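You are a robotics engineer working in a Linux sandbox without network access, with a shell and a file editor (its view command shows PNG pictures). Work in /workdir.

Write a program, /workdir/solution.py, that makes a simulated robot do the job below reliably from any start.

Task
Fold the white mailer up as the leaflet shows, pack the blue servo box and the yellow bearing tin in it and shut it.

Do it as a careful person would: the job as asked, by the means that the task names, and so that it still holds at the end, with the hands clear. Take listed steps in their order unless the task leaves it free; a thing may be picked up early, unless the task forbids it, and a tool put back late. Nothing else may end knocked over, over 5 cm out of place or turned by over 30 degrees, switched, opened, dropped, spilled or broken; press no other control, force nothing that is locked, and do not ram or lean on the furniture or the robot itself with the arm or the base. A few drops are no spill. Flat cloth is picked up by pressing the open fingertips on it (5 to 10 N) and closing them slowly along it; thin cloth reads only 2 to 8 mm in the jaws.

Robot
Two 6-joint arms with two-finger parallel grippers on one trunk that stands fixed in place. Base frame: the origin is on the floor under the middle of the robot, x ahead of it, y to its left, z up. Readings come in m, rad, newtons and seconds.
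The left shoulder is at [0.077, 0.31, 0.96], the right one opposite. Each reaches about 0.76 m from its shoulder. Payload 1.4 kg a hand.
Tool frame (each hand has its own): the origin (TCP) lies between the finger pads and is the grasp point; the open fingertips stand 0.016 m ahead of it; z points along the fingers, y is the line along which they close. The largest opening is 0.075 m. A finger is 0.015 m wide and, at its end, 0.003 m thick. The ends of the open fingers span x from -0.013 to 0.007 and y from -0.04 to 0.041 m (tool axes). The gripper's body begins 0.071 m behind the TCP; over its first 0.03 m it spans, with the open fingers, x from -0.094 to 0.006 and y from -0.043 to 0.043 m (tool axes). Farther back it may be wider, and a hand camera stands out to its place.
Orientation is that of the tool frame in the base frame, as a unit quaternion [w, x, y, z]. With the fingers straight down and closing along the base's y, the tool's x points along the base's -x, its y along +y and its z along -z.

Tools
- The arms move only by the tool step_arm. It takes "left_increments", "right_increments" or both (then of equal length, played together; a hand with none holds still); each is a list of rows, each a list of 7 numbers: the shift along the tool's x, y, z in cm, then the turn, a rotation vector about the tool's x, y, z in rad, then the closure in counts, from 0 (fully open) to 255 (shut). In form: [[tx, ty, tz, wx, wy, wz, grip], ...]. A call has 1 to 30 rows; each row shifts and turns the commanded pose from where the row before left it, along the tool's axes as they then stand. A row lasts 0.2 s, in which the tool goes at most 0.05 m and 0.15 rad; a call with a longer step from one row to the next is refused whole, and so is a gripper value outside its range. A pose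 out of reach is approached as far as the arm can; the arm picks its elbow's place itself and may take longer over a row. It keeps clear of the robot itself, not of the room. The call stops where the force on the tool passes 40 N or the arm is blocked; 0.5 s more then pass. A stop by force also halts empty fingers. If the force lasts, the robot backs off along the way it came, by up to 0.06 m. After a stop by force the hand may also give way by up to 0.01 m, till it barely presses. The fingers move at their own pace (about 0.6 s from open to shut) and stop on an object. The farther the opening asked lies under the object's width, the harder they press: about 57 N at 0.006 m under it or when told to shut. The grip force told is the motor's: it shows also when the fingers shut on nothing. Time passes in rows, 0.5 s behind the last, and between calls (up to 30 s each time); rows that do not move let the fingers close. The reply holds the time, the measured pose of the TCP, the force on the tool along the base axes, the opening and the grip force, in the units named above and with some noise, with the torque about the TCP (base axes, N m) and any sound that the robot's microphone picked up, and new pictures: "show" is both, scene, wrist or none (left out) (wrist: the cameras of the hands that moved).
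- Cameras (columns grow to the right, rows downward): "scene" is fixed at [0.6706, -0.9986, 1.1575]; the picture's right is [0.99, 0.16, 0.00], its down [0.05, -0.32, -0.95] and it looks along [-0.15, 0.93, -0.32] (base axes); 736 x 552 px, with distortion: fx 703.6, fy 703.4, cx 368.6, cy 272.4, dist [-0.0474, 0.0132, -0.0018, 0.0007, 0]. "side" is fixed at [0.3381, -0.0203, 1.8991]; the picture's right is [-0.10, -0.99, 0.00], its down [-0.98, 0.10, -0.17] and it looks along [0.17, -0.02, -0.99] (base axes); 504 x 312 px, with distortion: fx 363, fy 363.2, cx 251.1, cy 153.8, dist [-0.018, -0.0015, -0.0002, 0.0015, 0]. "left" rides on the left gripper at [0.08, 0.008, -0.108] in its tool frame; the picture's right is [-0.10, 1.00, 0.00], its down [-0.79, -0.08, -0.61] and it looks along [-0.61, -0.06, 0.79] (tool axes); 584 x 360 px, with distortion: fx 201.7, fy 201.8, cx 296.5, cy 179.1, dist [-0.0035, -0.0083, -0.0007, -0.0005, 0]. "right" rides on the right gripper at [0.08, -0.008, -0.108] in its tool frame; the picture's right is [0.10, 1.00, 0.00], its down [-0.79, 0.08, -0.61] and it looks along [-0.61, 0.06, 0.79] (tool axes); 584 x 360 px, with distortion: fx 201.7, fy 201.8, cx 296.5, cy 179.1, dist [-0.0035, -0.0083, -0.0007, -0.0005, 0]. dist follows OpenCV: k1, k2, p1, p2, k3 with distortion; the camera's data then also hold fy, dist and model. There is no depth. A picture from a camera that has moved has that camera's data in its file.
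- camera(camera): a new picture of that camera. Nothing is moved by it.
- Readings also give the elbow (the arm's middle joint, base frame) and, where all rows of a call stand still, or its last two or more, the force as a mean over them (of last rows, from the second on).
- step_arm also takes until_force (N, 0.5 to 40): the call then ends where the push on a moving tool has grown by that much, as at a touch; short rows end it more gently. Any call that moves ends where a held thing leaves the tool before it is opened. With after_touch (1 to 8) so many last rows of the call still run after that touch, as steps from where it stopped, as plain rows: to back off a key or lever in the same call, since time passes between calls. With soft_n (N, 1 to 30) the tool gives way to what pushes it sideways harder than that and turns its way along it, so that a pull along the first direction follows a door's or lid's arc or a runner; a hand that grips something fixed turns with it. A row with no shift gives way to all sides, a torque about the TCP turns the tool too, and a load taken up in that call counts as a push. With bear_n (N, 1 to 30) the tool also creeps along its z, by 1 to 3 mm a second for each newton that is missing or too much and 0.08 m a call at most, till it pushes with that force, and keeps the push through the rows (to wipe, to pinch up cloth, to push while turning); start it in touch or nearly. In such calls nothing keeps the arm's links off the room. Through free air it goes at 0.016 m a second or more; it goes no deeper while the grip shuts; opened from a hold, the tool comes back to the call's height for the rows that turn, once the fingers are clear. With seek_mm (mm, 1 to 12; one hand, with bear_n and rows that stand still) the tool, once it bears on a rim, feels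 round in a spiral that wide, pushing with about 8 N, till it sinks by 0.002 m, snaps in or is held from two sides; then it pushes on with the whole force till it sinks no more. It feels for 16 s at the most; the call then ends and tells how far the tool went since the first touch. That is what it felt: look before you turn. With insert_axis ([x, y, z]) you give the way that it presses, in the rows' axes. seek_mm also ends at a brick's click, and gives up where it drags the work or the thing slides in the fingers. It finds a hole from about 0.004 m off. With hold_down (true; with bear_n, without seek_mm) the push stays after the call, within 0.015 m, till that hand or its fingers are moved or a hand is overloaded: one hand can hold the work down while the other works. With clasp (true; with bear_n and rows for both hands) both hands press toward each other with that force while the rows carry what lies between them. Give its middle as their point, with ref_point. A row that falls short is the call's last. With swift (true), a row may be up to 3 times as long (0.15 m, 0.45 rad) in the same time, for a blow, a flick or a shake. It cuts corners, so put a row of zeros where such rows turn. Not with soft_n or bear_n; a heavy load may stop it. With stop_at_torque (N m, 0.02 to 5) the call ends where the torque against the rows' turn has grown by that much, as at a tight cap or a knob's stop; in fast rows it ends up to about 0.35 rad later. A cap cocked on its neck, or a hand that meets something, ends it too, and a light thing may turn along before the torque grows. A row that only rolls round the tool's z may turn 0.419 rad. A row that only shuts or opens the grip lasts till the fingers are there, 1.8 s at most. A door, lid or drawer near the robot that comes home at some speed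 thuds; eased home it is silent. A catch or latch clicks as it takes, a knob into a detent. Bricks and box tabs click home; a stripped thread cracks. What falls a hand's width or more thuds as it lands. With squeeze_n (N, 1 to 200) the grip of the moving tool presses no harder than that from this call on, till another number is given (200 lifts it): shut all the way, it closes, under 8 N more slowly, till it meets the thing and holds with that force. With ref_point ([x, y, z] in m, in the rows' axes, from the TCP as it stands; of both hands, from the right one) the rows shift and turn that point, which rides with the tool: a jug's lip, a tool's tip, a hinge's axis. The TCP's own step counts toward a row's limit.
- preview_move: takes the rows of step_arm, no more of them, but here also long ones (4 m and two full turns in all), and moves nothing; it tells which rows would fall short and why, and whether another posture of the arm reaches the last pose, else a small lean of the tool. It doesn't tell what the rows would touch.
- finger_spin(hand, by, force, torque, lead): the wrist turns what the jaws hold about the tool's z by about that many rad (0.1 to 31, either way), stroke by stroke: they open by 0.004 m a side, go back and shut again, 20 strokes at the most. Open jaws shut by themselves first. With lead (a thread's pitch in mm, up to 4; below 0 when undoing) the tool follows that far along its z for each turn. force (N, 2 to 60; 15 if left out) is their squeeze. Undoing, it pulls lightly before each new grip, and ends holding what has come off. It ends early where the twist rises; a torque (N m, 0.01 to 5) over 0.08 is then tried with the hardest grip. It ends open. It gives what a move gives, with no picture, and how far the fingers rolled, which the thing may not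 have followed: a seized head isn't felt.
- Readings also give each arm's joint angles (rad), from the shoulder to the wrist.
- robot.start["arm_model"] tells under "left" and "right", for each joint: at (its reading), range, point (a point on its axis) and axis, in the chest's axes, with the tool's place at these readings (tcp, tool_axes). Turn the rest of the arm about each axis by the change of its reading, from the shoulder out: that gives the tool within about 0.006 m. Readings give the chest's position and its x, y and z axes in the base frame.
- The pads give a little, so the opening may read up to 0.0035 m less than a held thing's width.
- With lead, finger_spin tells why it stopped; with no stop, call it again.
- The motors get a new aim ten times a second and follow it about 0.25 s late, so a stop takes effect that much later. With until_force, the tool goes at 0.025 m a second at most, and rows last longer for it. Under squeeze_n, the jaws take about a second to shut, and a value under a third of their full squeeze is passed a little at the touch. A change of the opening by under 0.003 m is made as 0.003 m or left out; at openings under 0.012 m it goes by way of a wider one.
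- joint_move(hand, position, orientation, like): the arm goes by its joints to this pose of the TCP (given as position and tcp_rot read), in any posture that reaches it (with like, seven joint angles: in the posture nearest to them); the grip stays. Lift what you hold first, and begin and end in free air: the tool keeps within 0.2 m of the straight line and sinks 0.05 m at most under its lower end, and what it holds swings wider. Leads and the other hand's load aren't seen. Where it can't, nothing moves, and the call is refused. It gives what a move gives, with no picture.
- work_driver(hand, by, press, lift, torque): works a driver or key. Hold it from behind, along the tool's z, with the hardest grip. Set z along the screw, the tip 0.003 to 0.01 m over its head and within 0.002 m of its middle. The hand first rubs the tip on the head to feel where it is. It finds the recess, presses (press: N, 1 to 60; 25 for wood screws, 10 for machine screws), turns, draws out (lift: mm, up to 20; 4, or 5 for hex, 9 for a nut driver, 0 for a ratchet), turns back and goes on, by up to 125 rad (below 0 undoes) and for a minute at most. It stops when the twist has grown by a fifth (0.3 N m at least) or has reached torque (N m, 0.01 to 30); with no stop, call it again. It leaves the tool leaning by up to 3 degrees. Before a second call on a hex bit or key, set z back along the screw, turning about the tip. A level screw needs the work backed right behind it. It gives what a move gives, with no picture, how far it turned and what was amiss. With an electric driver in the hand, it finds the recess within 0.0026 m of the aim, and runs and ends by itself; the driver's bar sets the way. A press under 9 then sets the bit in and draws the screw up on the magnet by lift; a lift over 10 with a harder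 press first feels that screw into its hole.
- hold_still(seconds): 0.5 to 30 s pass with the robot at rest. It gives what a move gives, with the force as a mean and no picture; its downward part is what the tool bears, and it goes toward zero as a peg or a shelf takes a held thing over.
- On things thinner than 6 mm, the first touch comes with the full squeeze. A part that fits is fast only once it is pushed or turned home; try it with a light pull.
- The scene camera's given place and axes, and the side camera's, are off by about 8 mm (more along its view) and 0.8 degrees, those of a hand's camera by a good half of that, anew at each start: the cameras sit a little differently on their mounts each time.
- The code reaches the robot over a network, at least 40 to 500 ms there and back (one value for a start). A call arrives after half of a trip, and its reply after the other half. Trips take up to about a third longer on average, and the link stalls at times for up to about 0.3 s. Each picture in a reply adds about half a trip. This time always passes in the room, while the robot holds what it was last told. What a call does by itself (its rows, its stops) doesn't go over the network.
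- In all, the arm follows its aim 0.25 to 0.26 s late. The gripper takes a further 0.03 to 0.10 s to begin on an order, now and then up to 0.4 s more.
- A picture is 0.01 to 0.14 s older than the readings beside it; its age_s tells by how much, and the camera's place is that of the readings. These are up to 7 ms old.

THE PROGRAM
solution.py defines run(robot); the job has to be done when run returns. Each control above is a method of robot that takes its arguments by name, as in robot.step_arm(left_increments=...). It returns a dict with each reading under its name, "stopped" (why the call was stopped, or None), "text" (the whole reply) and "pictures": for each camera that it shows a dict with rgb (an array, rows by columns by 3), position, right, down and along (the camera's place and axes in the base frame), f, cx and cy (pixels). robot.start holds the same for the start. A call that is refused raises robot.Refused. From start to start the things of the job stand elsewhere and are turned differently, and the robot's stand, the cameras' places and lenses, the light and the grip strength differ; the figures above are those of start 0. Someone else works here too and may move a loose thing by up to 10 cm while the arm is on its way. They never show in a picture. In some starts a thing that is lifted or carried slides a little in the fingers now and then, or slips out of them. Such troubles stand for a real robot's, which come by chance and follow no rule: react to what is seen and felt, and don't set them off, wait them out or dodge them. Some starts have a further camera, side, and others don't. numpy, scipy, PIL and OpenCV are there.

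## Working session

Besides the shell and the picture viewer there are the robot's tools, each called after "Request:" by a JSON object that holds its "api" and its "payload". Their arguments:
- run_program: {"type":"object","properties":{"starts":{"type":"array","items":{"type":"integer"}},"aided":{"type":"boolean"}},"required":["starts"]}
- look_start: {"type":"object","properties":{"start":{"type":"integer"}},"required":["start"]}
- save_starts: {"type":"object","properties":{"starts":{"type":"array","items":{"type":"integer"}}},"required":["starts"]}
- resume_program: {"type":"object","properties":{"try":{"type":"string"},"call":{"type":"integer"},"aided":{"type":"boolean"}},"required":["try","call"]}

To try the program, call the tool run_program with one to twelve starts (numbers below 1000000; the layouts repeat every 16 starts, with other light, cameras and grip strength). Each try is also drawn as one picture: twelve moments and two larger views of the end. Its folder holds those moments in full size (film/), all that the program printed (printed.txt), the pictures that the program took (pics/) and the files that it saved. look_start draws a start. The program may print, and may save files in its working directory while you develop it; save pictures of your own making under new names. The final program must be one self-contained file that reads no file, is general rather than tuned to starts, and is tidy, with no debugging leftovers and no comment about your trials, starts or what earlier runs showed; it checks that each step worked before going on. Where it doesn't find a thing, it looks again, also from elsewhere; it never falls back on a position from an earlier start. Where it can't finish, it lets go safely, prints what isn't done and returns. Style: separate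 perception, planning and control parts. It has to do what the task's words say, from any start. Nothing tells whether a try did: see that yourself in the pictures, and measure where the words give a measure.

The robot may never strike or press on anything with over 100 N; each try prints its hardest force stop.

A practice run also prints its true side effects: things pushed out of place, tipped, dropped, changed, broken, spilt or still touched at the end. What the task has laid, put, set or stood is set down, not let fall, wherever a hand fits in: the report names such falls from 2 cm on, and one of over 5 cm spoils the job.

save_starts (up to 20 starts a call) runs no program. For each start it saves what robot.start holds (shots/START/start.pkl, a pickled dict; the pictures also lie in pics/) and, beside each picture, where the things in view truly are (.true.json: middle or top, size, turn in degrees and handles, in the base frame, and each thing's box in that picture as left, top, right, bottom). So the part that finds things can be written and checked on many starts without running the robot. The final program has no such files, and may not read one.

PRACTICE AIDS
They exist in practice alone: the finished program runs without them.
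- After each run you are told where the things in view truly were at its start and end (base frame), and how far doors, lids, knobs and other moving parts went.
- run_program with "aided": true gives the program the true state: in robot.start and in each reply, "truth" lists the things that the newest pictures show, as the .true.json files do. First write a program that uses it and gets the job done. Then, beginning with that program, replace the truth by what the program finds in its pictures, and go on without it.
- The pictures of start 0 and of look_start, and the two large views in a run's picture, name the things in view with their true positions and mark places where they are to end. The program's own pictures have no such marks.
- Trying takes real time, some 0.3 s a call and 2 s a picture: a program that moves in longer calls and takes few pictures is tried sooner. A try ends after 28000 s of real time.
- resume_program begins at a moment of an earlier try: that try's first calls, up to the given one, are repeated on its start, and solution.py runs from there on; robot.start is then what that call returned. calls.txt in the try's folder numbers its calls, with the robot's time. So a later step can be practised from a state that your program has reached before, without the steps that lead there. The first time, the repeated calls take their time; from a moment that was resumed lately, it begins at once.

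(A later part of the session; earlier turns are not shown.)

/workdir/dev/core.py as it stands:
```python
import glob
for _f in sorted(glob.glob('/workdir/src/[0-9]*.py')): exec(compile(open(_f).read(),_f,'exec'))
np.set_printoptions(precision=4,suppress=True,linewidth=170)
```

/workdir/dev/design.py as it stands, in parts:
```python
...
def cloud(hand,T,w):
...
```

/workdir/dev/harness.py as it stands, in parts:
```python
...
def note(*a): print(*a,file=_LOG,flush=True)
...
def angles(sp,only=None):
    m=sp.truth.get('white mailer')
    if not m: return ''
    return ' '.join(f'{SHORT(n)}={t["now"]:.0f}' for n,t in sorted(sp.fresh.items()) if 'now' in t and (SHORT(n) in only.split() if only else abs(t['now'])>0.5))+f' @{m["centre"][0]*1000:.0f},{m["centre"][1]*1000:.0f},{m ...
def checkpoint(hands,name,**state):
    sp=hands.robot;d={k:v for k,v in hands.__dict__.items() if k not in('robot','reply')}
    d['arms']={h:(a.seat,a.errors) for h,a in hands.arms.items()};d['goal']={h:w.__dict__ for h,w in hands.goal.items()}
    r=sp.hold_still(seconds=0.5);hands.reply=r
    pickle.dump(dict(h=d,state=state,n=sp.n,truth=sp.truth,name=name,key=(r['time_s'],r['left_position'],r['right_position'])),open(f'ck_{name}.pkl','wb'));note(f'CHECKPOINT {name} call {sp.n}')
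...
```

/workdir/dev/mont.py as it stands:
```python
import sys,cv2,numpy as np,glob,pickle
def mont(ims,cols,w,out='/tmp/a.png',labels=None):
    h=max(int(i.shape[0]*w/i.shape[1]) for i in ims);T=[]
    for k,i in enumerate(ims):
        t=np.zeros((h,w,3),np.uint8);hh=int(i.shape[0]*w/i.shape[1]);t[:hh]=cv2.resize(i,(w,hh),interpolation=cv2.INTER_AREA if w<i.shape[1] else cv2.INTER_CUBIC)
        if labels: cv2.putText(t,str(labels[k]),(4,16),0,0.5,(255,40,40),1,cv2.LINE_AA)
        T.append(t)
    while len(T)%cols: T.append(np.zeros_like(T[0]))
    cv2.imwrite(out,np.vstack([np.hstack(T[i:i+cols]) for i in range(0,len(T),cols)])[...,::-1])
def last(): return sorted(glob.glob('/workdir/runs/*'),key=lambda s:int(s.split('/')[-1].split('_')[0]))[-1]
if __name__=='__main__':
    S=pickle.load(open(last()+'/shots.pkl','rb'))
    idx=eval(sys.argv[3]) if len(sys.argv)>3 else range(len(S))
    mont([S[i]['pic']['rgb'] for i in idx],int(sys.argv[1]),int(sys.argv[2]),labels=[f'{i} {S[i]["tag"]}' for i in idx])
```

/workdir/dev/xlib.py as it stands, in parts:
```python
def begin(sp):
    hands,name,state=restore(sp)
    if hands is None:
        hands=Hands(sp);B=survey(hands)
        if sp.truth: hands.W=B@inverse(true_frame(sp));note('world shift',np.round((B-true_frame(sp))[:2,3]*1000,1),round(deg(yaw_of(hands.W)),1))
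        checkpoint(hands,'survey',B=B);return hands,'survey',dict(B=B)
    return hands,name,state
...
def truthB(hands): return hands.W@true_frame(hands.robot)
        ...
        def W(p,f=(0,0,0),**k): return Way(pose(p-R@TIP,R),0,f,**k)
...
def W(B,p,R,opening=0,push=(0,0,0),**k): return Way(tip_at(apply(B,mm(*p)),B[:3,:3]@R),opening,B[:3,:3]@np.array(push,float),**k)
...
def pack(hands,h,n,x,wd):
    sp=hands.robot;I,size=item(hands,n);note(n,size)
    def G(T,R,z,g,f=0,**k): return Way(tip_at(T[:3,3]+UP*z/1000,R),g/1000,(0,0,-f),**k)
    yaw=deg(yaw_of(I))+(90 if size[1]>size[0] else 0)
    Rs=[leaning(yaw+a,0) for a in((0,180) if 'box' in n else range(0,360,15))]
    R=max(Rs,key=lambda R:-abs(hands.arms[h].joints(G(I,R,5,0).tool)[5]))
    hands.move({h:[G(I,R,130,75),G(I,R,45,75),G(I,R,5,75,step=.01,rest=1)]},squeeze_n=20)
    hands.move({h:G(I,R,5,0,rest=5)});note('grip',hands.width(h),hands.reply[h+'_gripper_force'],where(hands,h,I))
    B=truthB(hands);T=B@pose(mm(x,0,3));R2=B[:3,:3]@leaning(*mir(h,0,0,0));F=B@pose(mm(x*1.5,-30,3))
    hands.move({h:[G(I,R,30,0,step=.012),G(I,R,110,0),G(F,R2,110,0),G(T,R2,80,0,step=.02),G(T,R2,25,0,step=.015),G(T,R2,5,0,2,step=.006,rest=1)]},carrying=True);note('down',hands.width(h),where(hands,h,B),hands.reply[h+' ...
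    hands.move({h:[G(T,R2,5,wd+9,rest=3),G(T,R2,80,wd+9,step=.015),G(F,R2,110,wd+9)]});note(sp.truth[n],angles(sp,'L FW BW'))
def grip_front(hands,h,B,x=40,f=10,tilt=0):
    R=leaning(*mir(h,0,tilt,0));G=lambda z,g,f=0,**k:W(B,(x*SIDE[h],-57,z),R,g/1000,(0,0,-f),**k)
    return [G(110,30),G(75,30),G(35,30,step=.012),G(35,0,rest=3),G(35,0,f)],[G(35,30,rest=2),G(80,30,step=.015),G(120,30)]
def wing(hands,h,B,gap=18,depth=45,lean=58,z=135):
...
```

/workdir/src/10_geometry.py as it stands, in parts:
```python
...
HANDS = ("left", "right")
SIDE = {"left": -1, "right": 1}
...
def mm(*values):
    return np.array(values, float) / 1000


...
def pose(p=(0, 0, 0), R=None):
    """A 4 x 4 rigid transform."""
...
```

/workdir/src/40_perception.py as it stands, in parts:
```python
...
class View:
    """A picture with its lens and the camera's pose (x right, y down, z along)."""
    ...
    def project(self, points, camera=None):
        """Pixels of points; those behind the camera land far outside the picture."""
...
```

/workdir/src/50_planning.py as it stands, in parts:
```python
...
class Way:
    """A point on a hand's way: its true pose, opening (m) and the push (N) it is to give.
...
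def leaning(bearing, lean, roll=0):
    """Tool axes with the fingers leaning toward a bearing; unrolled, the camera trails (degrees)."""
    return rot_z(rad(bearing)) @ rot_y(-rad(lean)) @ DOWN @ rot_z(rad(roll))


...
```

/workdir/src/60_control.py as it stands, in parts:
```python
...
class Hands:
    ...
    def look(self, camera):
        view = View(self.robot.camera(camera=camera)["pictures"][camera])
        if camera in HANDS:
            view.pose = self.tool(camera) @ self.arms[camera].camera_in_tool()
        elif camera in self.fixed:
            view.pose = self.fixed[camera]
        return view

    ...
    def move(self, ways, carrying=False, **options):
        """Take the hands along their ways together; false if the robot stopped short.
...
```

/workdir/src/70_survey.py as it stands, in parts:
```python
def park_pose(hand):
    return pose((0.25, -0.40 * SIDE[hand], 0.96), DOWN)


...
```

Request:
{"api": "resume_program", "payload": {"try": "068_start2", "call": 241, "aided": true}}

```text
start 2: the program ran to its end; ended at 663 s after 22 calls; force stops 1, the hardest at 40 N; side effects: parcel front is still touched; picture: runs/069_start2/film.png
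truly, at the start (base frame, m): white mailer middle [0.41, 0.05, 0.741], turned -77.0 degrees; blue servo box middle [0.467, 0.336, 0.75], turned -33.0 degrees; white mailer inside top [0.414, 0.051, 0.743], turned -77.0 degrees; yellow bearing tin middle [0.488, -0.346, 0.748], turned 44.0 degrees; white mailer right front ear middle [0.354, -0.086, 0.741], turned to -0.0 degrees (shut 90.0, open 0.0); white mailer right outer wall middle [0.438, -0.075, 0.741], turned to -0.0 degrees (shut 90.0, open 0.0); white mailer right wall top middle [0.445, -0.107, 0.741], turned to 0.0 degrees (shut 90.0, open 0.0); white mailer right inner wall middle [0.453, -0.138, 0.741], turned to 0.0 degrees (shut 90.0, open 0.0); white mailer front wall middle [0.326, 0.031, 0.741], turned to 0.0 degrees (shut 90.0, open 0.0); white mailer right back ear middle [0.519, -0.048, 0.741], turned to 0.0 degrees (shut 90.0, open 0.0); white mailer back wall middle [0.494, 0.069, 0.741], turned to -0.0 degrees (shut 90.0, open 0.0); white mailer left front ear middle [0.301, 0.148, 0.741], turned to -0.0 degrees (shut 90.0, open 0.0); white mailer left outer wall middle [0.381, 0.175, 0.741], turned to -0.0 degrees (shut 90.0, open 0.0); white mailer right lid wing middle [0.601, -0.018, 0.741], turned to 0.0 degrees (shut 90.0, open 0.0); white mailer left inner wall middle [0.367, 0.238, 0.741], turned to 0.0 degrees (shut 90.0, open 0.0); white mailer left wall top middle [0.374, 0.207, 0.741], turned to 0.0 degrees (shut 90.0, open 0.0)
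truly, at the end (base frame, m): white mailer middle [0.313, 0.049, 0.742], turned -139.0 degrees; blue servo box middle [0.351, 0.077, 0.753], turned -126.0 degrees; white mailer inside top [0.315, 0.046, 0.743], turned -139.0 degrees; yellow bearing tin middle [0.395, -0.089, 0.748], turned 124.0 degrees; white mailer front wall middle [0.275, 0.091, 0.771], turned to 90.1 degrees (shut 90.0, open 0.0); white mailer left front ear middle [0.364, 0.135, 0.77], turned to 89.5 degrees (shut 90.0, open 0.0); white mailer right lid wing middle [0.266, -0.063, 0.856], turned to 1.5 degrees (shut 90.0, open 0.0); white mailer left inner wall middle [0.381, 0.109, 0.772], turned to 95.6 degrees (shut 90.0, open 0.0); white mailer left wall top middle [0.384, 0.111, 0.801], turned to 83.7 degrees (shut 90.0, open 0.0); white mailer left outer wall middle [0.387, 0.113, 0.771], turned to 89.6 degrees (shut 90.0, open 0.0); white mailer right wall top middle [0.241, -0.014, 0.801], turned to 87.0 degrees (shut 90.0, open 0.0); white mailer back wall middle [0.349, 0.006, 0.771], turned to 90.6 degrees (shut 90.0, open 0.0); white mailer right outer wall middle [0.238, -0.016, 0.771], turned to 89.5 degrees (shut 90.0, open 0.0); white mailer lid middle [0.348, 0.008, 0.856], turned to 1.0 degrees (shut 90.0, open 0.0); white mailer right back ear middle [0.261, -0.037, 0.769], turned to 89.5 degrees (shut 90.0, open 0.0); white mailer right front ear middle [0.22, 0.01, 0.77], turned to 89.5 degrees (shut 90.0, open 0.0)
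truly, parts that move: white mailer right front ear turns from 90 (shut) to 0 (open) degrees: -0 at the start, -0 to 95.9 on the way, 89.5 at the end; white mailer right outer wall turns from 90 (shut) to 0 (open) degrees: -0 at the start, -0.1 to 90.4 on the way, 89.5 at the end; white mailer right wall top turns from 90 (shut) to 0 (open) degrees: 0 at the start, 0 to 101.7 on the way, 87 at the end; white mailer right inner wall turns from 90 (shut) to 0 (open) degrees: 0 at the start, -2.6 to 109.5 on the way, 92.3 at the end; white mailer front wall turns from 90 (shut) to 0 (open) degrees: 0 at the start, 0 to 90.1 on the way, 90.1 at the end; white mailer right back ear turns from 90 (shut) to 0 (open) degrees: 0 at the start, 0 to 90 on the way, 89.5 at the end; white mailer back wall turns from 90 (shut) to 0 (open) degrees: -0 at the start, -0 to 90.8 on the way, 90.6 at the end; white mailer left front ear turns from 90 (shut) to 0 (open) degrees: -0 at the start, -0 to 89.6 on the way, 89.5 at the end
```

```bash
cd /workdir; dev/lg; python3 dev/mont.py 2 700
```

```text
resumed /workdir/runs/068_start2/ck_sides.pkl 0.0003
blue servo box [0.075, 0.046, 0.02]
grip 0.0457 15.7 [-5.3 -1.3 0.4]
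 #245 the left forearm leant on something, up to 13 N
down 0.0457 [-20.5 14.6 56.4] [-3.1, 2.4, 13.1] BW=89 FW=89 L=-2 @411,-51,-102
 #246 the left forearm leant on something, up to 12 N
{'name': 'blue servo box', 'centre': [0.42, 0.004, 0.78], 'size': [0.075, 0.046, 0.02], 'yaw': -73.0, 'tilt': 44, 'foot_top_z': [0.743, 0.818]} BW=89 FW=89 L=-1 @412,-50,-101
yellow bearing tin [0.049, 0.049, 0.016]
grip 0.0478 16.0 [-1.3 2.2 0.4]
down 0.0478 [45.1 -8.1 1.3] [-0.3, 1.3, 3.3] BW=91 L=2 @321,43,-136
{'name': 'yellow bearing tin', 'centre': [0.395, -0.089, 0.748], 'size': [0.049, 0.049, 0.016], 'yaw': 124.0, 'tilt': 0, 'foot_top_z': [0.74, 0.756]} BW=91 L=2 @314,47,-139
CHECKPOINT packed call 254
 #257 right hand out of reach, approached as far as the arm can: row 12 (row 12: the arm would meet the robot's body; short by 0.009 m and 0.035 rad)
behind [166.4 6.3 141.4] 13 0 BW=91 L=1 RLW=1 @312,49,-139
half [136.8 7.4 104.7] 42 0 BW=91 RLW=2 @313,49,-139
in [144.1 9.5 63.2] 39 0 BW=91 RLW=2 @313,49,-139
shut [128.1 9.1 73.5] 17 0 BW=91 RLW=2 @313,49,-139
 #261 right hand out of reach, approached as far as the arm can: row 9 (row 9: the arm would meet the robot's body; short by 0.011 m and 0.0 rad)
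out [159.6 -26.7 136.2] 40 0 BW=91 L=1 RLW=2 @313,49,-139
CHECKPOINT rwing call 263
calls 263 real 58
```

View /tmp/a.png

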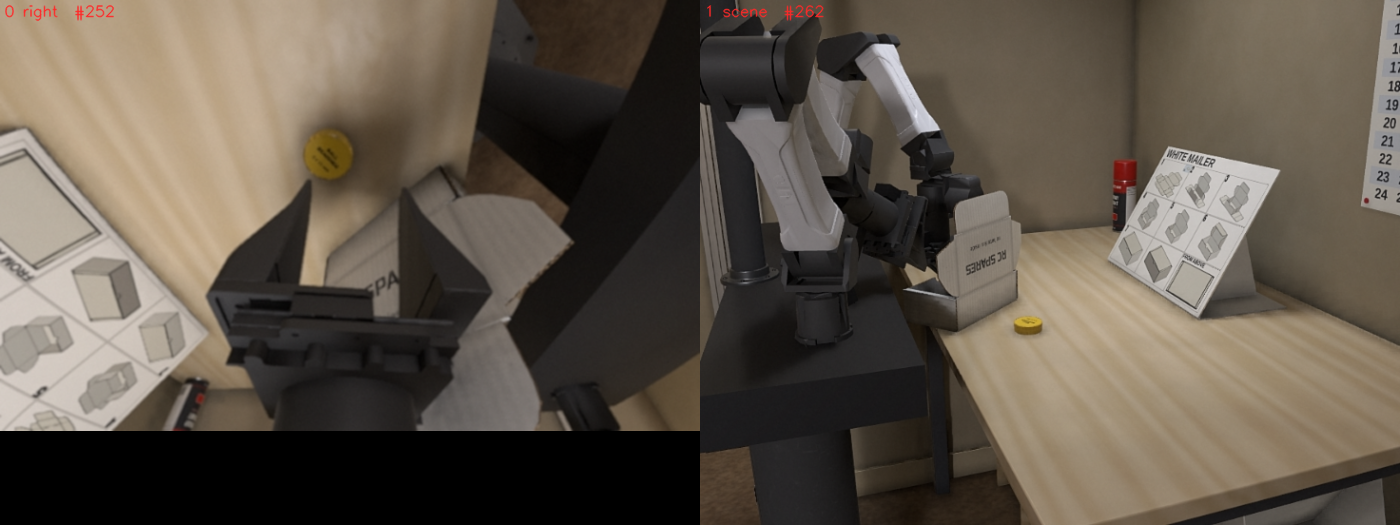

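```bash
cd /workdir; python3 - <<'E'
import re
s=open('dev/xlib.py').read()
s=s.replace("F=B@pose(mm(x*1.5,-30,3))","F=B@pose(mm(x*1.2,-40,3));F0=B@pose(mm(np.sign(x)*220,-70,3))").replace("G(I,R,110,0),G(F,R2,110,0)","G(I,R,100,0),G(F0,R2,100,0),G(F,R2,95,0)").replace("G(F,R2,110,wd+9)]","G(F,R2,100,wd+9),G(F0,R2,110,wd+9)]")
open('dev/xlib.py','w').write(s)
E
cat > dev/x.py <<'E'
def main(sp):
    hands,name,S=begin(sp);L='left';R='right';B=truthB(hands)
    hands.move({h:[Way(pose(mm(-60,-100*SIDE[h],30))@hands.goal[h].tool),park_pose(h)] for h in HANDS});note(angles(sp,'L'))
    pack(hands,L,'blue servo box',-35,46);hands.move({L:park_pose(L)})
    pack(hands,R,'yellow bearing tin',42,49);hands.move({R:park_pose(R)})
    checkpoint(hands,'packed')
    B=truthB(hands);on,off=grip_front(hands,L,B);hands.move({L:[W(B,(-180,-90,130),leaning(0,0,0))]+on},squeeze_n=200)
    wing(hands,R,truthB(hands));hands.look('scene')
    checkpoint(hands,'rwing')
E
dev/mk dev/x.py
```

```text
(no output)
```

Request:
{"api": "resume_program", "payload": {"try": "068_start2", "call": 241, "aided": true}}

```text
start 2: the program ran to its end; ended at 665 s after 22 calls; force stops 0; side effects: parcel front is still touched; parcel lid is still touched; parcel flap is still touched; parcel right dust is still touched; yellow bearing tin was let fall 2 cm into its place; picture: runs/070_start2/film.png
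truly, at the start (base frame, m): white mailer middle [0.41, 0.05, 0.741], turned -77.0 degrees; blue servo box middle [0.467, 0.336, 0.75], turned -33.0 degrees; white mailer inside top [0.414, 0.051, 0.743], turned -77.0 degrees; yellow bearing tin middle [0.488, -0.346, 0.748], turned 44.0 degrees; white mailer right front ear middle [0.354, -0.086, 0.741], turned to -0.0 degrees (shut 90.0, open 0.0); white mailer right outer wall middle [0.438, -0.075, 0.741], turned to -0.0 degrees (shut 90.0, open 0.0); white mailer right wall top middle [0.445, -0.107, 0.741], turned to 0.0 degrees (shut 90.0, open 0.0); white mailer right inner wall middle [0.453, -0.138, 0.741], turned to 0.0 degrees (shut 90.0, open 0.0); white mailer front wall middle [0.326, 0.031, 0.741], turned to 0.0 degrees (shut 90.0, open 0.0); white mailer right back ear middle [0.519, -0.048, 0.741], turned to 0.0 degrees (shut 90.0, open 0.0); white mailer back wall middle [0.494, 0.069, 0.741], turned to -0.0 degrees (shut 90.0, open 0.0); white mailer left front ear middle [0.301, 0.148, 0.741], turned to -0.0 degrees (shut 90.0, open 0.0); white mailer left outer wall middle [0.381, 0.175, 0.741], turned to -0.0 degrees (shut 90.0, open 0.0); white mailer right lid wing middle [0.601, -0.018, 0.741], turned to 0.0 degrees (shut 90.0, open 0.0); white mailer left inner wall middle [0.367, 0.238, 0.741], turned to 0.0 degrees (shut 90.0, open 0.0); white mailer left wall top middle [0.374, 0.207, 0.741], turned to 0.0 degrees (shut 90.0, open 0.0)
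truly, at the end (base frame, m): white mailer middle [0.429, 0.002, 0.743], turned -90.0 degrees; blue servo box middle [0.451, 0.012, 0.754], turned -86.0 degrees; white mailer inside top [0.433, 0.002, 0.744], turned -90.0 degrees; yellow bearing tin middle [0.433, -0.045, 0.763], turned 143.0 degrees; white mailer right lid wing middle [0.467, -0.106, 0.856], turned to 15.1 degrees (shut 90.0, open 0.0); white mailer front wall middle [0.372, 0.001, 0.771], turned to 90.7 degrees (shut 90.0, open 0.0); white mailer left front ear middle [0.397, 0.097, 0.77], turned to 89.5 degrees (shut 90.0, open 0.0); white mailer left inner wall middle [0.428, 0.093, 0.773], turned to 96.0 degrees (shut 90.0, open 0.0); white mailer left wall top middle [0.428, 0.097, 0.802], turned to 83.2 degrees (shut 90.0, open 0.0); white mailer left outer wall middle [0.428, 0.1, 0.772], turned to 89.6 degrees (shut 90.0, open 0.0); white mailer lid middle [0.473, 0.002, 0.857], turned to 8.4 degrees (shut 90.0, open 0.0); white mailer right wall top middle [0.428, -0.094, 0.802], turned to 87.0 degrees (shut 90.0, open 0.0); white mailer tuck flap middle [0.46, 0.002, 0.936], turned to -5.9 degrees (shut 90.0, open 0.0); white mailer back wall middle [0.484, 0.002, 0.773], turned to 91.3 degrees (shut 90.0, open 0.0); white mailer right inner wall middle [0.429, -0.09, 0.773], turned to 92.3 degrees (shut 90.0, open 0.0); white mailer right outer wall middle [0.429, -0.097, 0.772], turned to 89.5 degrees (shut 90.0, open 0.0)
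truly, parts that move: white mailer right front ear turns from 90 (shut) to 0 (open) degrees: -0 at the start, -0 to 89.5 on the way, 89.5 at the end; white mailer right outer wall turns from 90 (shut) to 0 (open) degrees: -0 at the start, -0 to 89.5 on the way, 89.5 at the end; white mailer right wall top turns from 90 (shut) to 0 (open) degrees: 0 at the start, 0 to 87 on the way, 87 at the end; white mailer right inner wall turns from 90 (shut) to 0 (open) degrees: 0 at the start, 0 to 92.3 on the way, 92.3 at the end; white mailer front wall turns from 90 (shut) to 0 (open) degrees: 0 at the start, 0 to 91 on the way, 90.7 at the end; white mailer right back ear turns from 90 (shut) to 0 (open) degrees: 0 at the start, 0 to 0 on the way, 0 at the end; white mailer back wall turns from 90 (shut) to 0 (open) degrees: -0 at the start, -0 to 91.3 on the way, 91.3 at the end; white mailer left front ear turns from 90 (shut) to 0 (open) degrees: -0 at the start, -0 to 89.5 on the way, 89.5 at the end
```

```bash
cd /workdir; dev/lg; python3 dev/mont.py 1 736
```

```text
resumed /workdir/runs/068_start2/ck_sides.pkl 0.0003
 @409,-6,-90
blue servo box [0.075, 0.046, 0.02]
grip 0.0457 16.1 [-4.7 -0.3 0.5]
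 #245 the left forearm leant on something, up to 10 N
 #246 the left forearm leant on something, up to 12 N
down 0.0457 [-5.9 41. 43.8] [-0.7, 1.6, 7.2] BW=89 FW=89 L=7 @413,-6,-91 tilt 14
 #247 the left forearm leant on something, up to 11 N
{'name': 'blue servo box', 'centre': [0.442, 0.009, 0.753], 'size': [0.075, 0.046, 0.02], 'yaw': -86.0, 'tilt': 0, 'foot_top_z': [0.743, 0.763]} BW=89 FW=89 L=-1 @421,-1,-91
yellow bearing tin [0.049, 0.049, 0.016]
grip 0.0478 16.5 [-1.7 2.6 0.1]
 #252 the right forearm leant on something, up to 15 N stopped in row 7 (right hand): the arm was blocked (forearm on something outside)
down 0.0478 [6.3 37.6 45.5] [2.3, 1.1, -0.4] BW=89 FW=89 L=-0 @430,2,-91 tilt 5
{'name': 'yellow bearing tin', 'centre': [0.436, -0.045, 0.762], 'size': [0.049, 0.049, 0.016], 'yaw': 143.0, 'tilt': 31, 'foot_top_z': [0.737, 0.787]} BW=89 FW=89 L=-2 @432,1,-90
CHECKPOINT packed call 255
behind [124.8 26.9 131. ] 20 0 BW=89 L=-1 RLW=0 @429,1,-90
half [112.6 1.1 134.5] 42 0 BW=91 L=7 RLW=13 @429,1,-90 tilt 1
 #259 right hand out of reach, approached as far as the arm can: row 4 (row 4: the arm would meet the other arm; short by 0.004 m and 0.0 rad)
in [84.5 4.9 134.1] 38 0 BW=91 L=7 RLW=14 TF=-3 @429,1,-90 tilt 1
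 #260 right hand out of reach, approached as far as the arm can: row 1 (row 1: the arm would meet the other arm; short by 0.013 m and 0.035 rad)
shut [76.3 -0.9 135. ] 20 0 BW=91 L=7 RLW=10 TF=-2 @429,1,-90 tilt 1
 #261 right hand out of reach, approached as far as the arm can: row 1 (row 1: the arm would meet the other arm; short by 0.006 m and 0.017 rad)
out [72.7 5.3 135.9] 39 0 BW=91 L=8 RLW=15 TF=-6 @429,2,-90 tilt 1
CHECKPOINT rwing call 263
calls 263 real 58
```

View /tmp/a.png

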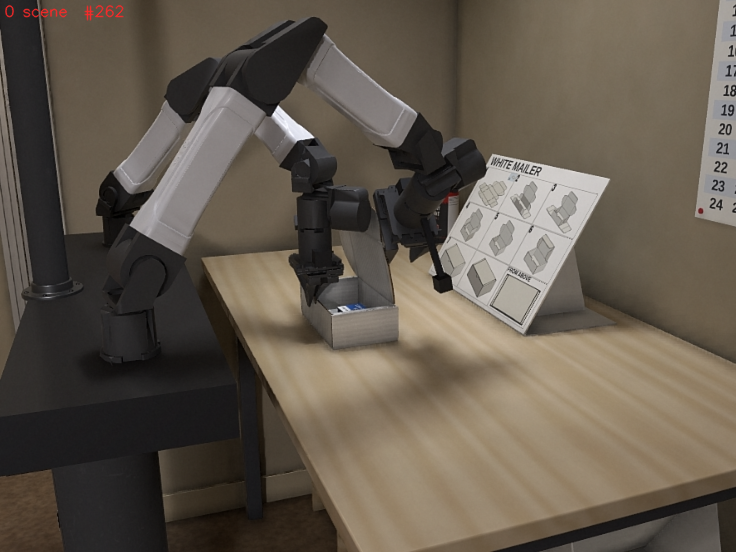

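```bash
cd /workdir/dev; cat > t9.py <<'E'
from design import *
import pickle
S=pickle.load(open('/workdir/runs/070_start2/shots.pkl','rb'))[0]
v=View(S['pic']);K=3
im=cv2.resize(np.clip(v.rgb*1.6,0,255).astype(np.uint8),None,fx=K,fy=K,interpolation=cv2.INTER_CUBIC);im2=im.copy()
for h in HANDS:
    P=cloud(h,S['tools'][h],S['widths'][h])[0];p=((v.project(P)+.5)*K).astype(int)
    for a in p: cv2.circle(im2,tuple(map(int,a)),1,(255,0,0) if h=='left' else (0,255,0),-1)
o=np.hstack([i[80*K:360*K,240*K:510*K] for i in(im,im2)]);cv2.imwrite('/tmp/a.png',o[...,::-1])
E
python3 t9.py
```

```text
(no output)
```

View /tmp/a.png

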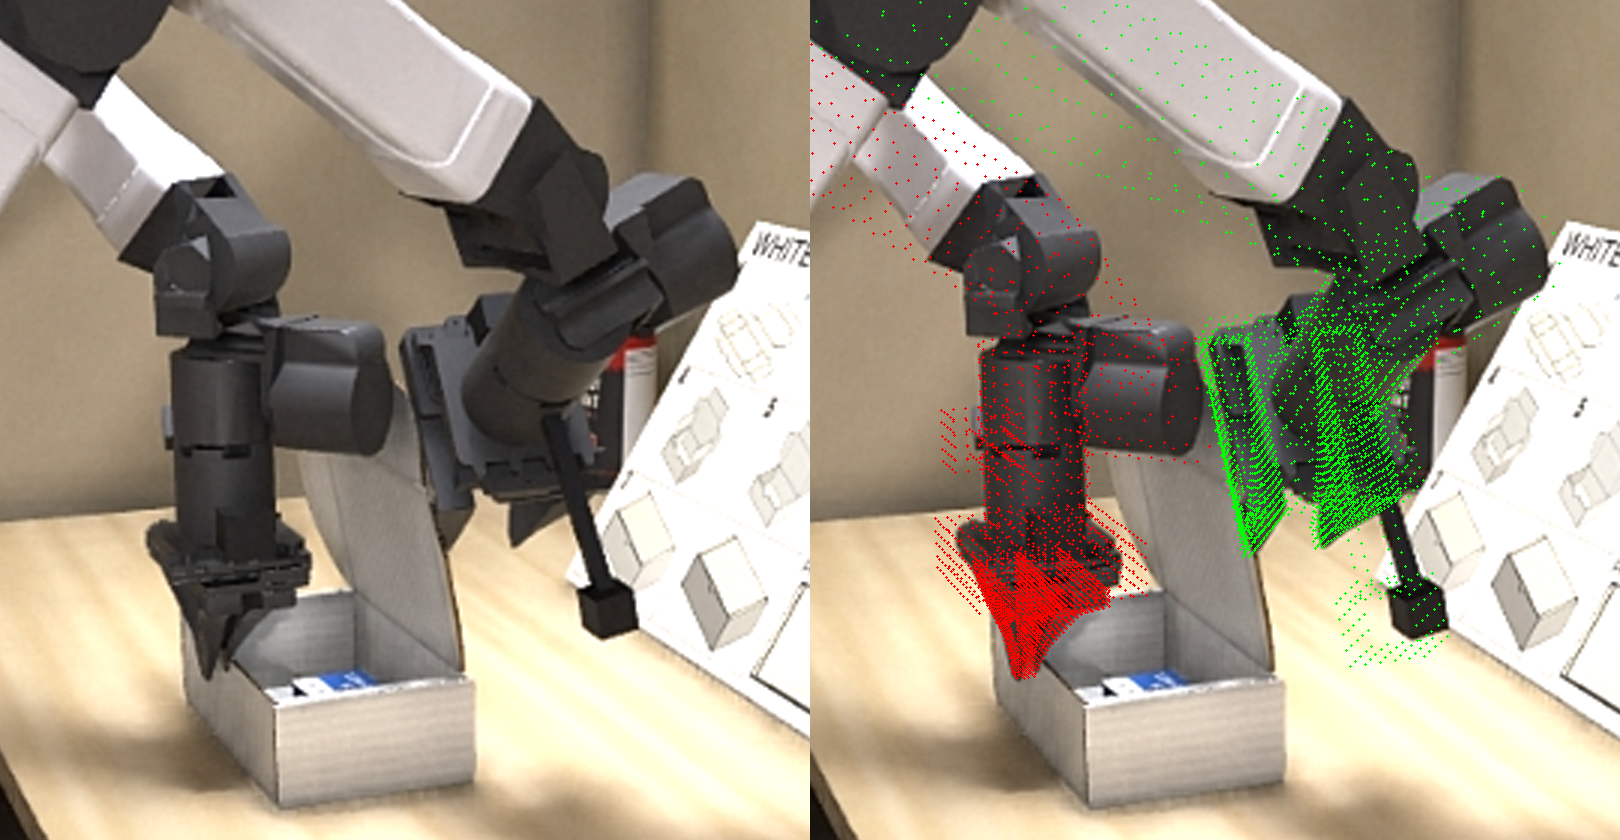

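```bash
cd /workdir; ls; ls dev src; wc -l src/* dev/*.py; cat dev/mk dev/lg
```

```text
__pycache__
dev
pics
runs
shots
solution.py
src
start0
dev:
__pycache__
bot.py
cam.py
core.py
d1.py
d2.py
d3.py
d4.py
d5.py
d6.py
d7.py
d8.py
design.py
flat.py
geo.py
guard.pkl
harness.py
k0.py
kin.py
leaf.py
lg
mk
mont.py
summ.py
t1.py
t2.py
t3.py
t4.py
t5.py
t6.py
t7.py
t8.py
t9.py
x.py
xlib.py

src:
10_geometry.py
20_arm.py
30_mailer.py
40_perception.py
50_planning.py
60_control.py
70_survey.py
   106 src/10_geometry.py
   125 src/20_arm.py
    97 src/30_mailer.py
   198 src/40_perception.py
   156 src/50_planning.py
   138 src/60_control.py
    60 src/70_survey.py
    61 dev/bot.py
    20 dev/cam.py
     3 dev/core.py
    18 dev/d1.py
    10 dev/d2.py
    12 dev/d3.py
    20 dev/d4.py
    13 dev/d5.py
     7 dev/d6.py
     8 dev/d7.py
    27 dev/d8.py
    72 dev/design.py
    39 dev/flat.py
    13 dev/geo.py
    56 dev/harness.py
    17 dev/k0.py
    53 dev/kin.py
     8 dev/leaf.py
    14 dev/mont.py
    18 dev/summ.py
    12 dev/t1.py
    42 dev/t2.py
    32 dev/t3.py
    12 dev/t4.py
    15 dev/t5.py
    30 dev/t6.py
    23 dev/t7.py
    13 dev/t8.py
     9 dev/t9.py
     9 dev/x.py
   308 dev/xlib.py
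  1874 total
#!/bin/bash
# dev/mk experiment.py : build a development solution.py
cd /workdir; cat src/[0-9]*.py dev/harness.py dev/xlib.py $1 > solution.py; python3 -m py_compile solution.py
#!/bin/bash
d=$(ls -d /workdir/runs/* | sort -V | tail -1); sed 's/  */ /g;s/\[ /[/g' $d/log.txt | cut -c1-${1:-200}
```

```bash
cd /workdir; cat src/10_geometry.py src/20_arm.py src/30_mailer.py
```

```text
import re

import cv2
import numpy as np
from scipy.ndimage import gaussian_filter, map_coordinates
from scipy.optimize import least_squares
from scipy.spatial.transform import Rotation

# ======================================================================================
# Geometry
# ======================================================================================

rad, deg = np.radians, np.degrees
HANDS = ("left", "right")
SIDE = {"left": -1, "right": 1}
OTHER = {"left": "right", "right": "left"}
TABLE_Z = 0.74


class Unfinished(Exception):
    """The job cannot go on; the message says what is not done."""


def mm(*values):
    return np.array(values, float) / 1000


def unit(v):
    v = np.asarray(v, float)
    return v / np.linalg.norm(v)


def wrap(angle):
    return (angle + np.pi) % (2 * np.pi) - np.pi


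def rot_x(a):
    c, s = np.cos(a), np.sin(a)
    return np.array([[1, 0, 0], [0, c, -s], [0, s, c]])


def rot_y(a):
    c, s = np.cos(a), np.sin(a)
    return np.array([[c, 0, s], [0, 1, 0], [-s, 0, c]])


def rot_z(a):
    c, s = np.cos(a), np.sin(a)
    return np.array([[c, -s, 0], [s, c, 0], [0, 0, 1]])


def rot_exp(w):
    return cv2.Rodrigues(np.array(w, float))[0]


def rot_log(R):
    return Rotation.from_matrix(R).as_rotvec()


def pose(p=(0, 0, 0), R=None):
    """A 4 x 4 rigid transform."""
    T = np.eye(4)
    T[:3, 3] = p
    if R is not None:
        T[:3, :3] = R
    return T


def nudge(v):
    """The small transform given by a shift and a rotation vector."""
    return pose(v[:3], rot_exp(v[3:]))


def inverse(T):
    return pose(-T[:3, :3].T @ T[:3, 3], T[:3, :3].T)


def apply(T, points):
    return np.asarray(points) @ T[:3, :3].T + T[:3, 3]


def on_table(x, y, yaw):
    return pose((x, y, TABLE_Z), rot_z(yaw))


def yaw_of(T):
    return np.arctan2(T[1, 0], T[0, 0])


def gap(A, B):
    """Distance and angle between two poses."""
    return np.linalg.norm(A[:3, 3] - B[:3, 3]), np.linalg.norm(rot_log(A[:3, :3].T @ B[:3, :3]))


def blend(A, B, t):
    turn = rot_exp(t * rot_log(A[:3, :3].T @ B[:3, :3]))
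    return pose(A[:3, 3] + t * (B[:3, 3] - A[:3, 3]), A[:3, :3] @ turn)


def attitude(fingers, camera_side):
    """Tool axes from the way the fingers point and the side that the camera is on."""
    z = unit(fingers)
    x = unit(np.asarray(camera_side, float) - z * (z @ camera_side))
    return np.column_stack([x, np.cross(z, x), z])


# ======================================================================================
# Arm model
# ======================================================================================

DOWN = np.diag([-1.0, 1.0, -1.0])
JOINT_LOW = np.array([-2.583, -1.536, 0.39, -1.536, 0.035, -2.059])
JOINT_HIGH = np.array([3.019, 2.059, 3.054, 1.536, 3.107, 2.059])
JOINT_STIFFNESS = np.array([80.0, 80.0, 80.0, 10.0, 10.0, 10.0])
JOINT_FLEX = np.array([0.002, 0.002, 0.001, 0.008, 0.01, 0.008])
JOINT_FRICTION = rad(np.array([0.25, 0.65, 0.45, 0.4, 0.35, 0.35]))
UPPER_ARM, FOREARM, FOREARM_BEND = 0.264, np.hypot(0.245, 0.06), np.arctan2(0.06, 0.245)
WRIST_LINK = 0.074
WRIST_TO_TCP = mm(44, 0, 166.3)
TIP = mm(0, 0, 16)
OPENING = 0.075


def arm_root(hand):
    return np.array([0.06, -0.3 * SIDE[hand], 0.96])


def arm_chain(hand, q):
    """The TCP's pose, and a point on and the direction of each joint's axis."""
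    s, root = SIDE[hand], arm_root(hand)
    R1 = rot_z(s * q[0])
    shoulder = root + 0.02 * R1[:, 0]
    elbow = shoulder + UPPER_ARM * (R1 @ rot_y(q[1]))[:, 2]
    wrist = elbow + FOREARM * (R1 @ rot_y(q[1] + q[2] - FOREARM_BEND))[:, 2]
    R4 = R1 @ rot_y(q[1] + q[2] + q[3] - np.pi)
    centre = wrist - WRIST_LINK * R4[:, 2]
    R5 = R4 @ rot_x(-s * (q[4] - np.pi / 2))
    R = R5 @ rot_z(-s * q[5]) @ DOWN
    points = np.array([root, shoulder, elbow, wrist, centre, centre])
    axes = np.array([[0, 0, s], R1[:, 1], R1[:, 1], R1[:, 1], -s * R4[:, 0], -s * R5[:, 2]])
    return pose(centre + R @ WRIST_TO_TCP, R), points, axes


def forward(hand, q):
    return arm_chain(hand, q)[0]


def backward(hand, T):
    """Joint angles for a pose of the TCP; beyond reach the arm is stretched toward it."""
    s = SIDE[hand]
    centre = T[:3, 3] - T[:3, :3] @ WRIST_TO_TCP - arm_root(hand)
    swing = np.arctan2(centre[1], centre[0])
    M = rot_z(-swing) @ T[:3, :3] @ DOWN
    pitch, roll = np.arctan2(M[0, 2], M[2, 2]), np.arctan2(M[1, 0], M[1, 1])
    lean = -np.arcsin(np.clip(M[1, 2], -1, 1))
    r = np.hypot(centre[0], centre[1]) - 0.02 + WRIST_LINK * np.sin(pitch)
    z = centre[2] + WRIST_LINK * np.cos(pitch)
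    cosine = (r * r + z * z - UPPER_ARM**2 - FOREARM**2) / (2 * UPPER_ARM * FOREARM)
    bend = np.arccos(np.clip(cosine, -1, 1))
    q2 = np.arctan2(r, z) - np.arctan2(FOREARM * np.sin(bend), UPPER_ARM + FOREARM * np.cos(bend))
    q3 = bend + FOREARM_BEND
    return np.array([s * swing, q2, q3, pitch + np.pi - q2 - q3, np.pi / 2 - s * lean, -s * roll])


def joint_room(q):
    """The least distance of any joint from its end."""
    return min((q - JOINT_LOW).min(), (JOINT_HIGH - q).min())


def joint_load(hand, q, force):
    """The joint torques that exert a force with the fingertips."""
    tool, points, axes = arm_chain(hand, q)
    return np.cross(axes, apply(tool, TIP) - points) @ force


def weight_load(hand, q):
    """The joint torques from the arm's own weight."""
    T, points, axes = arm_chain(hand, q)
    masses = np.array([1.47, 0.98, 0.47, 0.4, 0.6])
    centres = np.array([(points[1] + points[2]) / 2, (points[2] + points[3]) / 2,
                        0.3 * points[3] + 0.7 * points[4],
                        points[4] + 0.03 * T[:3, 2], points[4] + 0.09 * T[:3, 2]])
    borne = np.arange(1, 6)[None, :] >= np.arange(6)[:, None]
    moment = ((centres[None] - points[:, None]) * (borne * masses)[..., None]).sum(1)
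    return 9.81 * (axes[:, 1] * moment[:, 0] - axes[:, 0] * moment[:, 1])


class ArmModel:
    """Where a hand and its camera truly are for given motor readings.

    The errors are rows of six: joint offsets, sag per newton metre, gain, the play in
    the gears, the place of the arm's root, and the camera's seat on the hand.
    """

    SPREAD = np.array([[0.03] * 6,
                       [0.001, 0.002, 0.002, 0.015, 0.015, 0.001],
                       [0.006] * 6,
                       [0.002, 0.001, 0.001, 0.001, 0.001, 0.001],
                       [0.004] * 3 + [0.004] * 3,
                       [0.007] * 3 + [0.008] * 3])
    MIDDLE = np.array([0.6, 1.0, 1.3, 0.9, np.pi / 2, 0.0])

    def __init__(self, hand, seat):
        self.hand, self.seat = hand, seat
        self.errors = np.zeros((6, 6))

    def _joint_error(self, q, heading, load=None):
        offset, sag, gain, play = self.errors[:4]
        load = weight_load(self.hand, q) if load is None else load
        return offset + sag * load + gain * (q - self.MIDDLE) + play * heading

    def _root(self):
        root = pose(arm_root(self.hand))
        return root @ nudge(self.errors[4]) @ inverse(root)

    def tool(self, q, heading=0.0, load=None):
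        return self._root() @ forward(self.hand, q + self._joint_error(q, heading, load))

    def camera_in_tool(self):
        return pose(self.errors[5, :3]) @ self.seat @ pose(R=rot_exp(self.errors[5, 3:]))

    def joints(self, T, heading=0.0):
        """The motor readings at which the TCP truly has this pose."""
        wanted = backward(self.hand, inverse(self._root()) @ T)
        q = wanted - self.errors[0]
        return wanted - self._joint_error(q, heading)

    def reaches(self, T, room=0.03):
        return joint_room(self.joints(T)) > room


# ======================================================================================
# The mailer: its die line in mm, from the middle of the floor, x right, y toward the lid
# ======================================================================================

BOARD = 0.003


def mirrored(outline):
    return [(-x, y) for x, y in outline[::-1]]


def both_halves(half):
    return list(half) + mirrored(half)


def flipped(outline):
    return [(x, -y) for x, y in outline[::-1]]


EAR = [(95, 60.3), (144.7, 60.3), (147.9, 63.5), (147.9, 98.7), (124, 112.3), (95, 114.6)]
WING = [(87.3, 118.7), (101, 122), (112.2, 130.3), (124.7, 143.9), (137.8, 165.2),
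        (137.8, 202.2), (87.3, 219.6)]
TUCK = [(83.4, 225.3), (83.4, 258.5), (80.8, 267.5), (73.3, 275.2), (63.5, 277.8)]
NOTCH = [(0, -106), (7.5, -108.5), (11.5, -116.8)]

# name: (parent, a point on the crease, the crease's direction, outline anticlockwise)
PANELS = {
    "floor": (None, None, None, both_halves([(98.3, -56.5), (98.3, 56.5)])),
    "front wall": ("floor", (0, -56.5), (-1, 0),
                   mirrored(NOTCH[1:]) + NOTCH + [(95, -116.8), (95, -56.5), (-95, -56.5),
                                                  (-95, -116.8)]),
    "back wall": ("floor", (0, 56.5), (1, 0), both_halves([(95, 56.5), (95, 115.5)])),
    "lid": ("back wall", (0, 115.5), (1, 0), both_halves([(87.3, 115.5), (87.3, 225.3)])),
    "tuck flap": ("lid", (0, 225.3), (1, 0), both_halves(TUCK)),
}
for _hand, _s in SIDE.items():
    for _name, _parent, _crease, _outline in (
        ("front ear", "front wall", 95, flipped(EAR)),
        ("back ear", "back wall", 95, EAR),
        ("lid wing", "lid", 87.3, WING),
        ("outer wall", "floor", 98.3, [(98.3, -58.3), (157.3, -58.3), (157.3, 58.3), (98.3, 58.3)]),
        ("wall top", f"{_hand} outer wall", 157.3,
         [(157.3, -54.4), (164.2, -54.4), (164.2, 54.4), (157.3, 54.4)]),
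        ("inner wall", f"{_hand} wall top", 164.2,
         [(164.2, -54.4), (222.8, -51.6), (222.8, 51.6), (164.2, 54.4)]),
    ):
        PANELS[f"{_hand} {_name}"] = (_parent, (_s * _crease, 0), (0, -_s),
                                      _outline if _s > 0 else mirrored(_outline))
CREASES = [name for name in PANELS if name != "floor"]


def panel_poses(angles):
    """For each panel the transform from the flat blank to its folded place."""
    poses = {"floor": np.eye(4)}
    for name in CREASES:
        parent, point, direction, _ = PANELS[name]
        hinge = np.append(mm(*point), BOARD / 2)
        R = rot_exp(np.append(direction, 0) * angles.get(name, 0.0))
        poses[name] = poses[parent] @ pose(hinge - R @ hinge, R)
    return poses


def blank_mask(x, y):
    """Which of these places (m) the flat blank covers."""
    image = np.zeros((1200, 1200), np.uint8)
    for *_, outline in PANELS.values():
        cv2.fillPoly(image, [np.round(np.array(outline) * 2 + 600).astype(np.int32)], 1)
    return map_coordinates(image, [y * 2000 + 600, x * 2000 + 600], order=0) > 0


def blank_rim(step=4.0):
    """Points on the outer rim of the flat blank's upper face, and their outward normals."""
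    points, normals = [], []
    for *_, outline in PANELS.values():
        for a, b in zip(np.array(outline), np.roll(outline, -1, 0)):
            length = np.linalg.norm(b - a)
            count = int(length / step) if length > 9 else 0
            for t in (np.arange(count) + 0.5) / max(count, 1):
                points.append((a + t * (b - a)) / 1000)
                normals.append([(b[1] - a[1]) / length, (a[0] - b[0]) / length])
    points, normals = np.array(points), np.array(normals)
    outside = ~blank_mask(*(points + 0.005 * normals).T)
    at_tab = (abs(points[:, 0]) > 0.22) & (abs(abs(points[:, 1]) - 0.03) < 0.014)
    keep = outside & ~at_tab
    return (np.column_stack([points[keep], np.full(keep.sum(), BOARD)]),
            np.column_stack([normals[keep], np.zeros(keep.sum())]))




def crease_frame(name, angles=None):
    """A frame on a crease, in its parent's under side: x along it, y out over the unfolded flap."""
    parent, point, direction, _ = PANELS[name]
    frame = pose(mm(*point, 0), rot_z(np.arctan2(direction[1], direction[0])))
    return panel_poses(angles or {})[parent] @ frame
```

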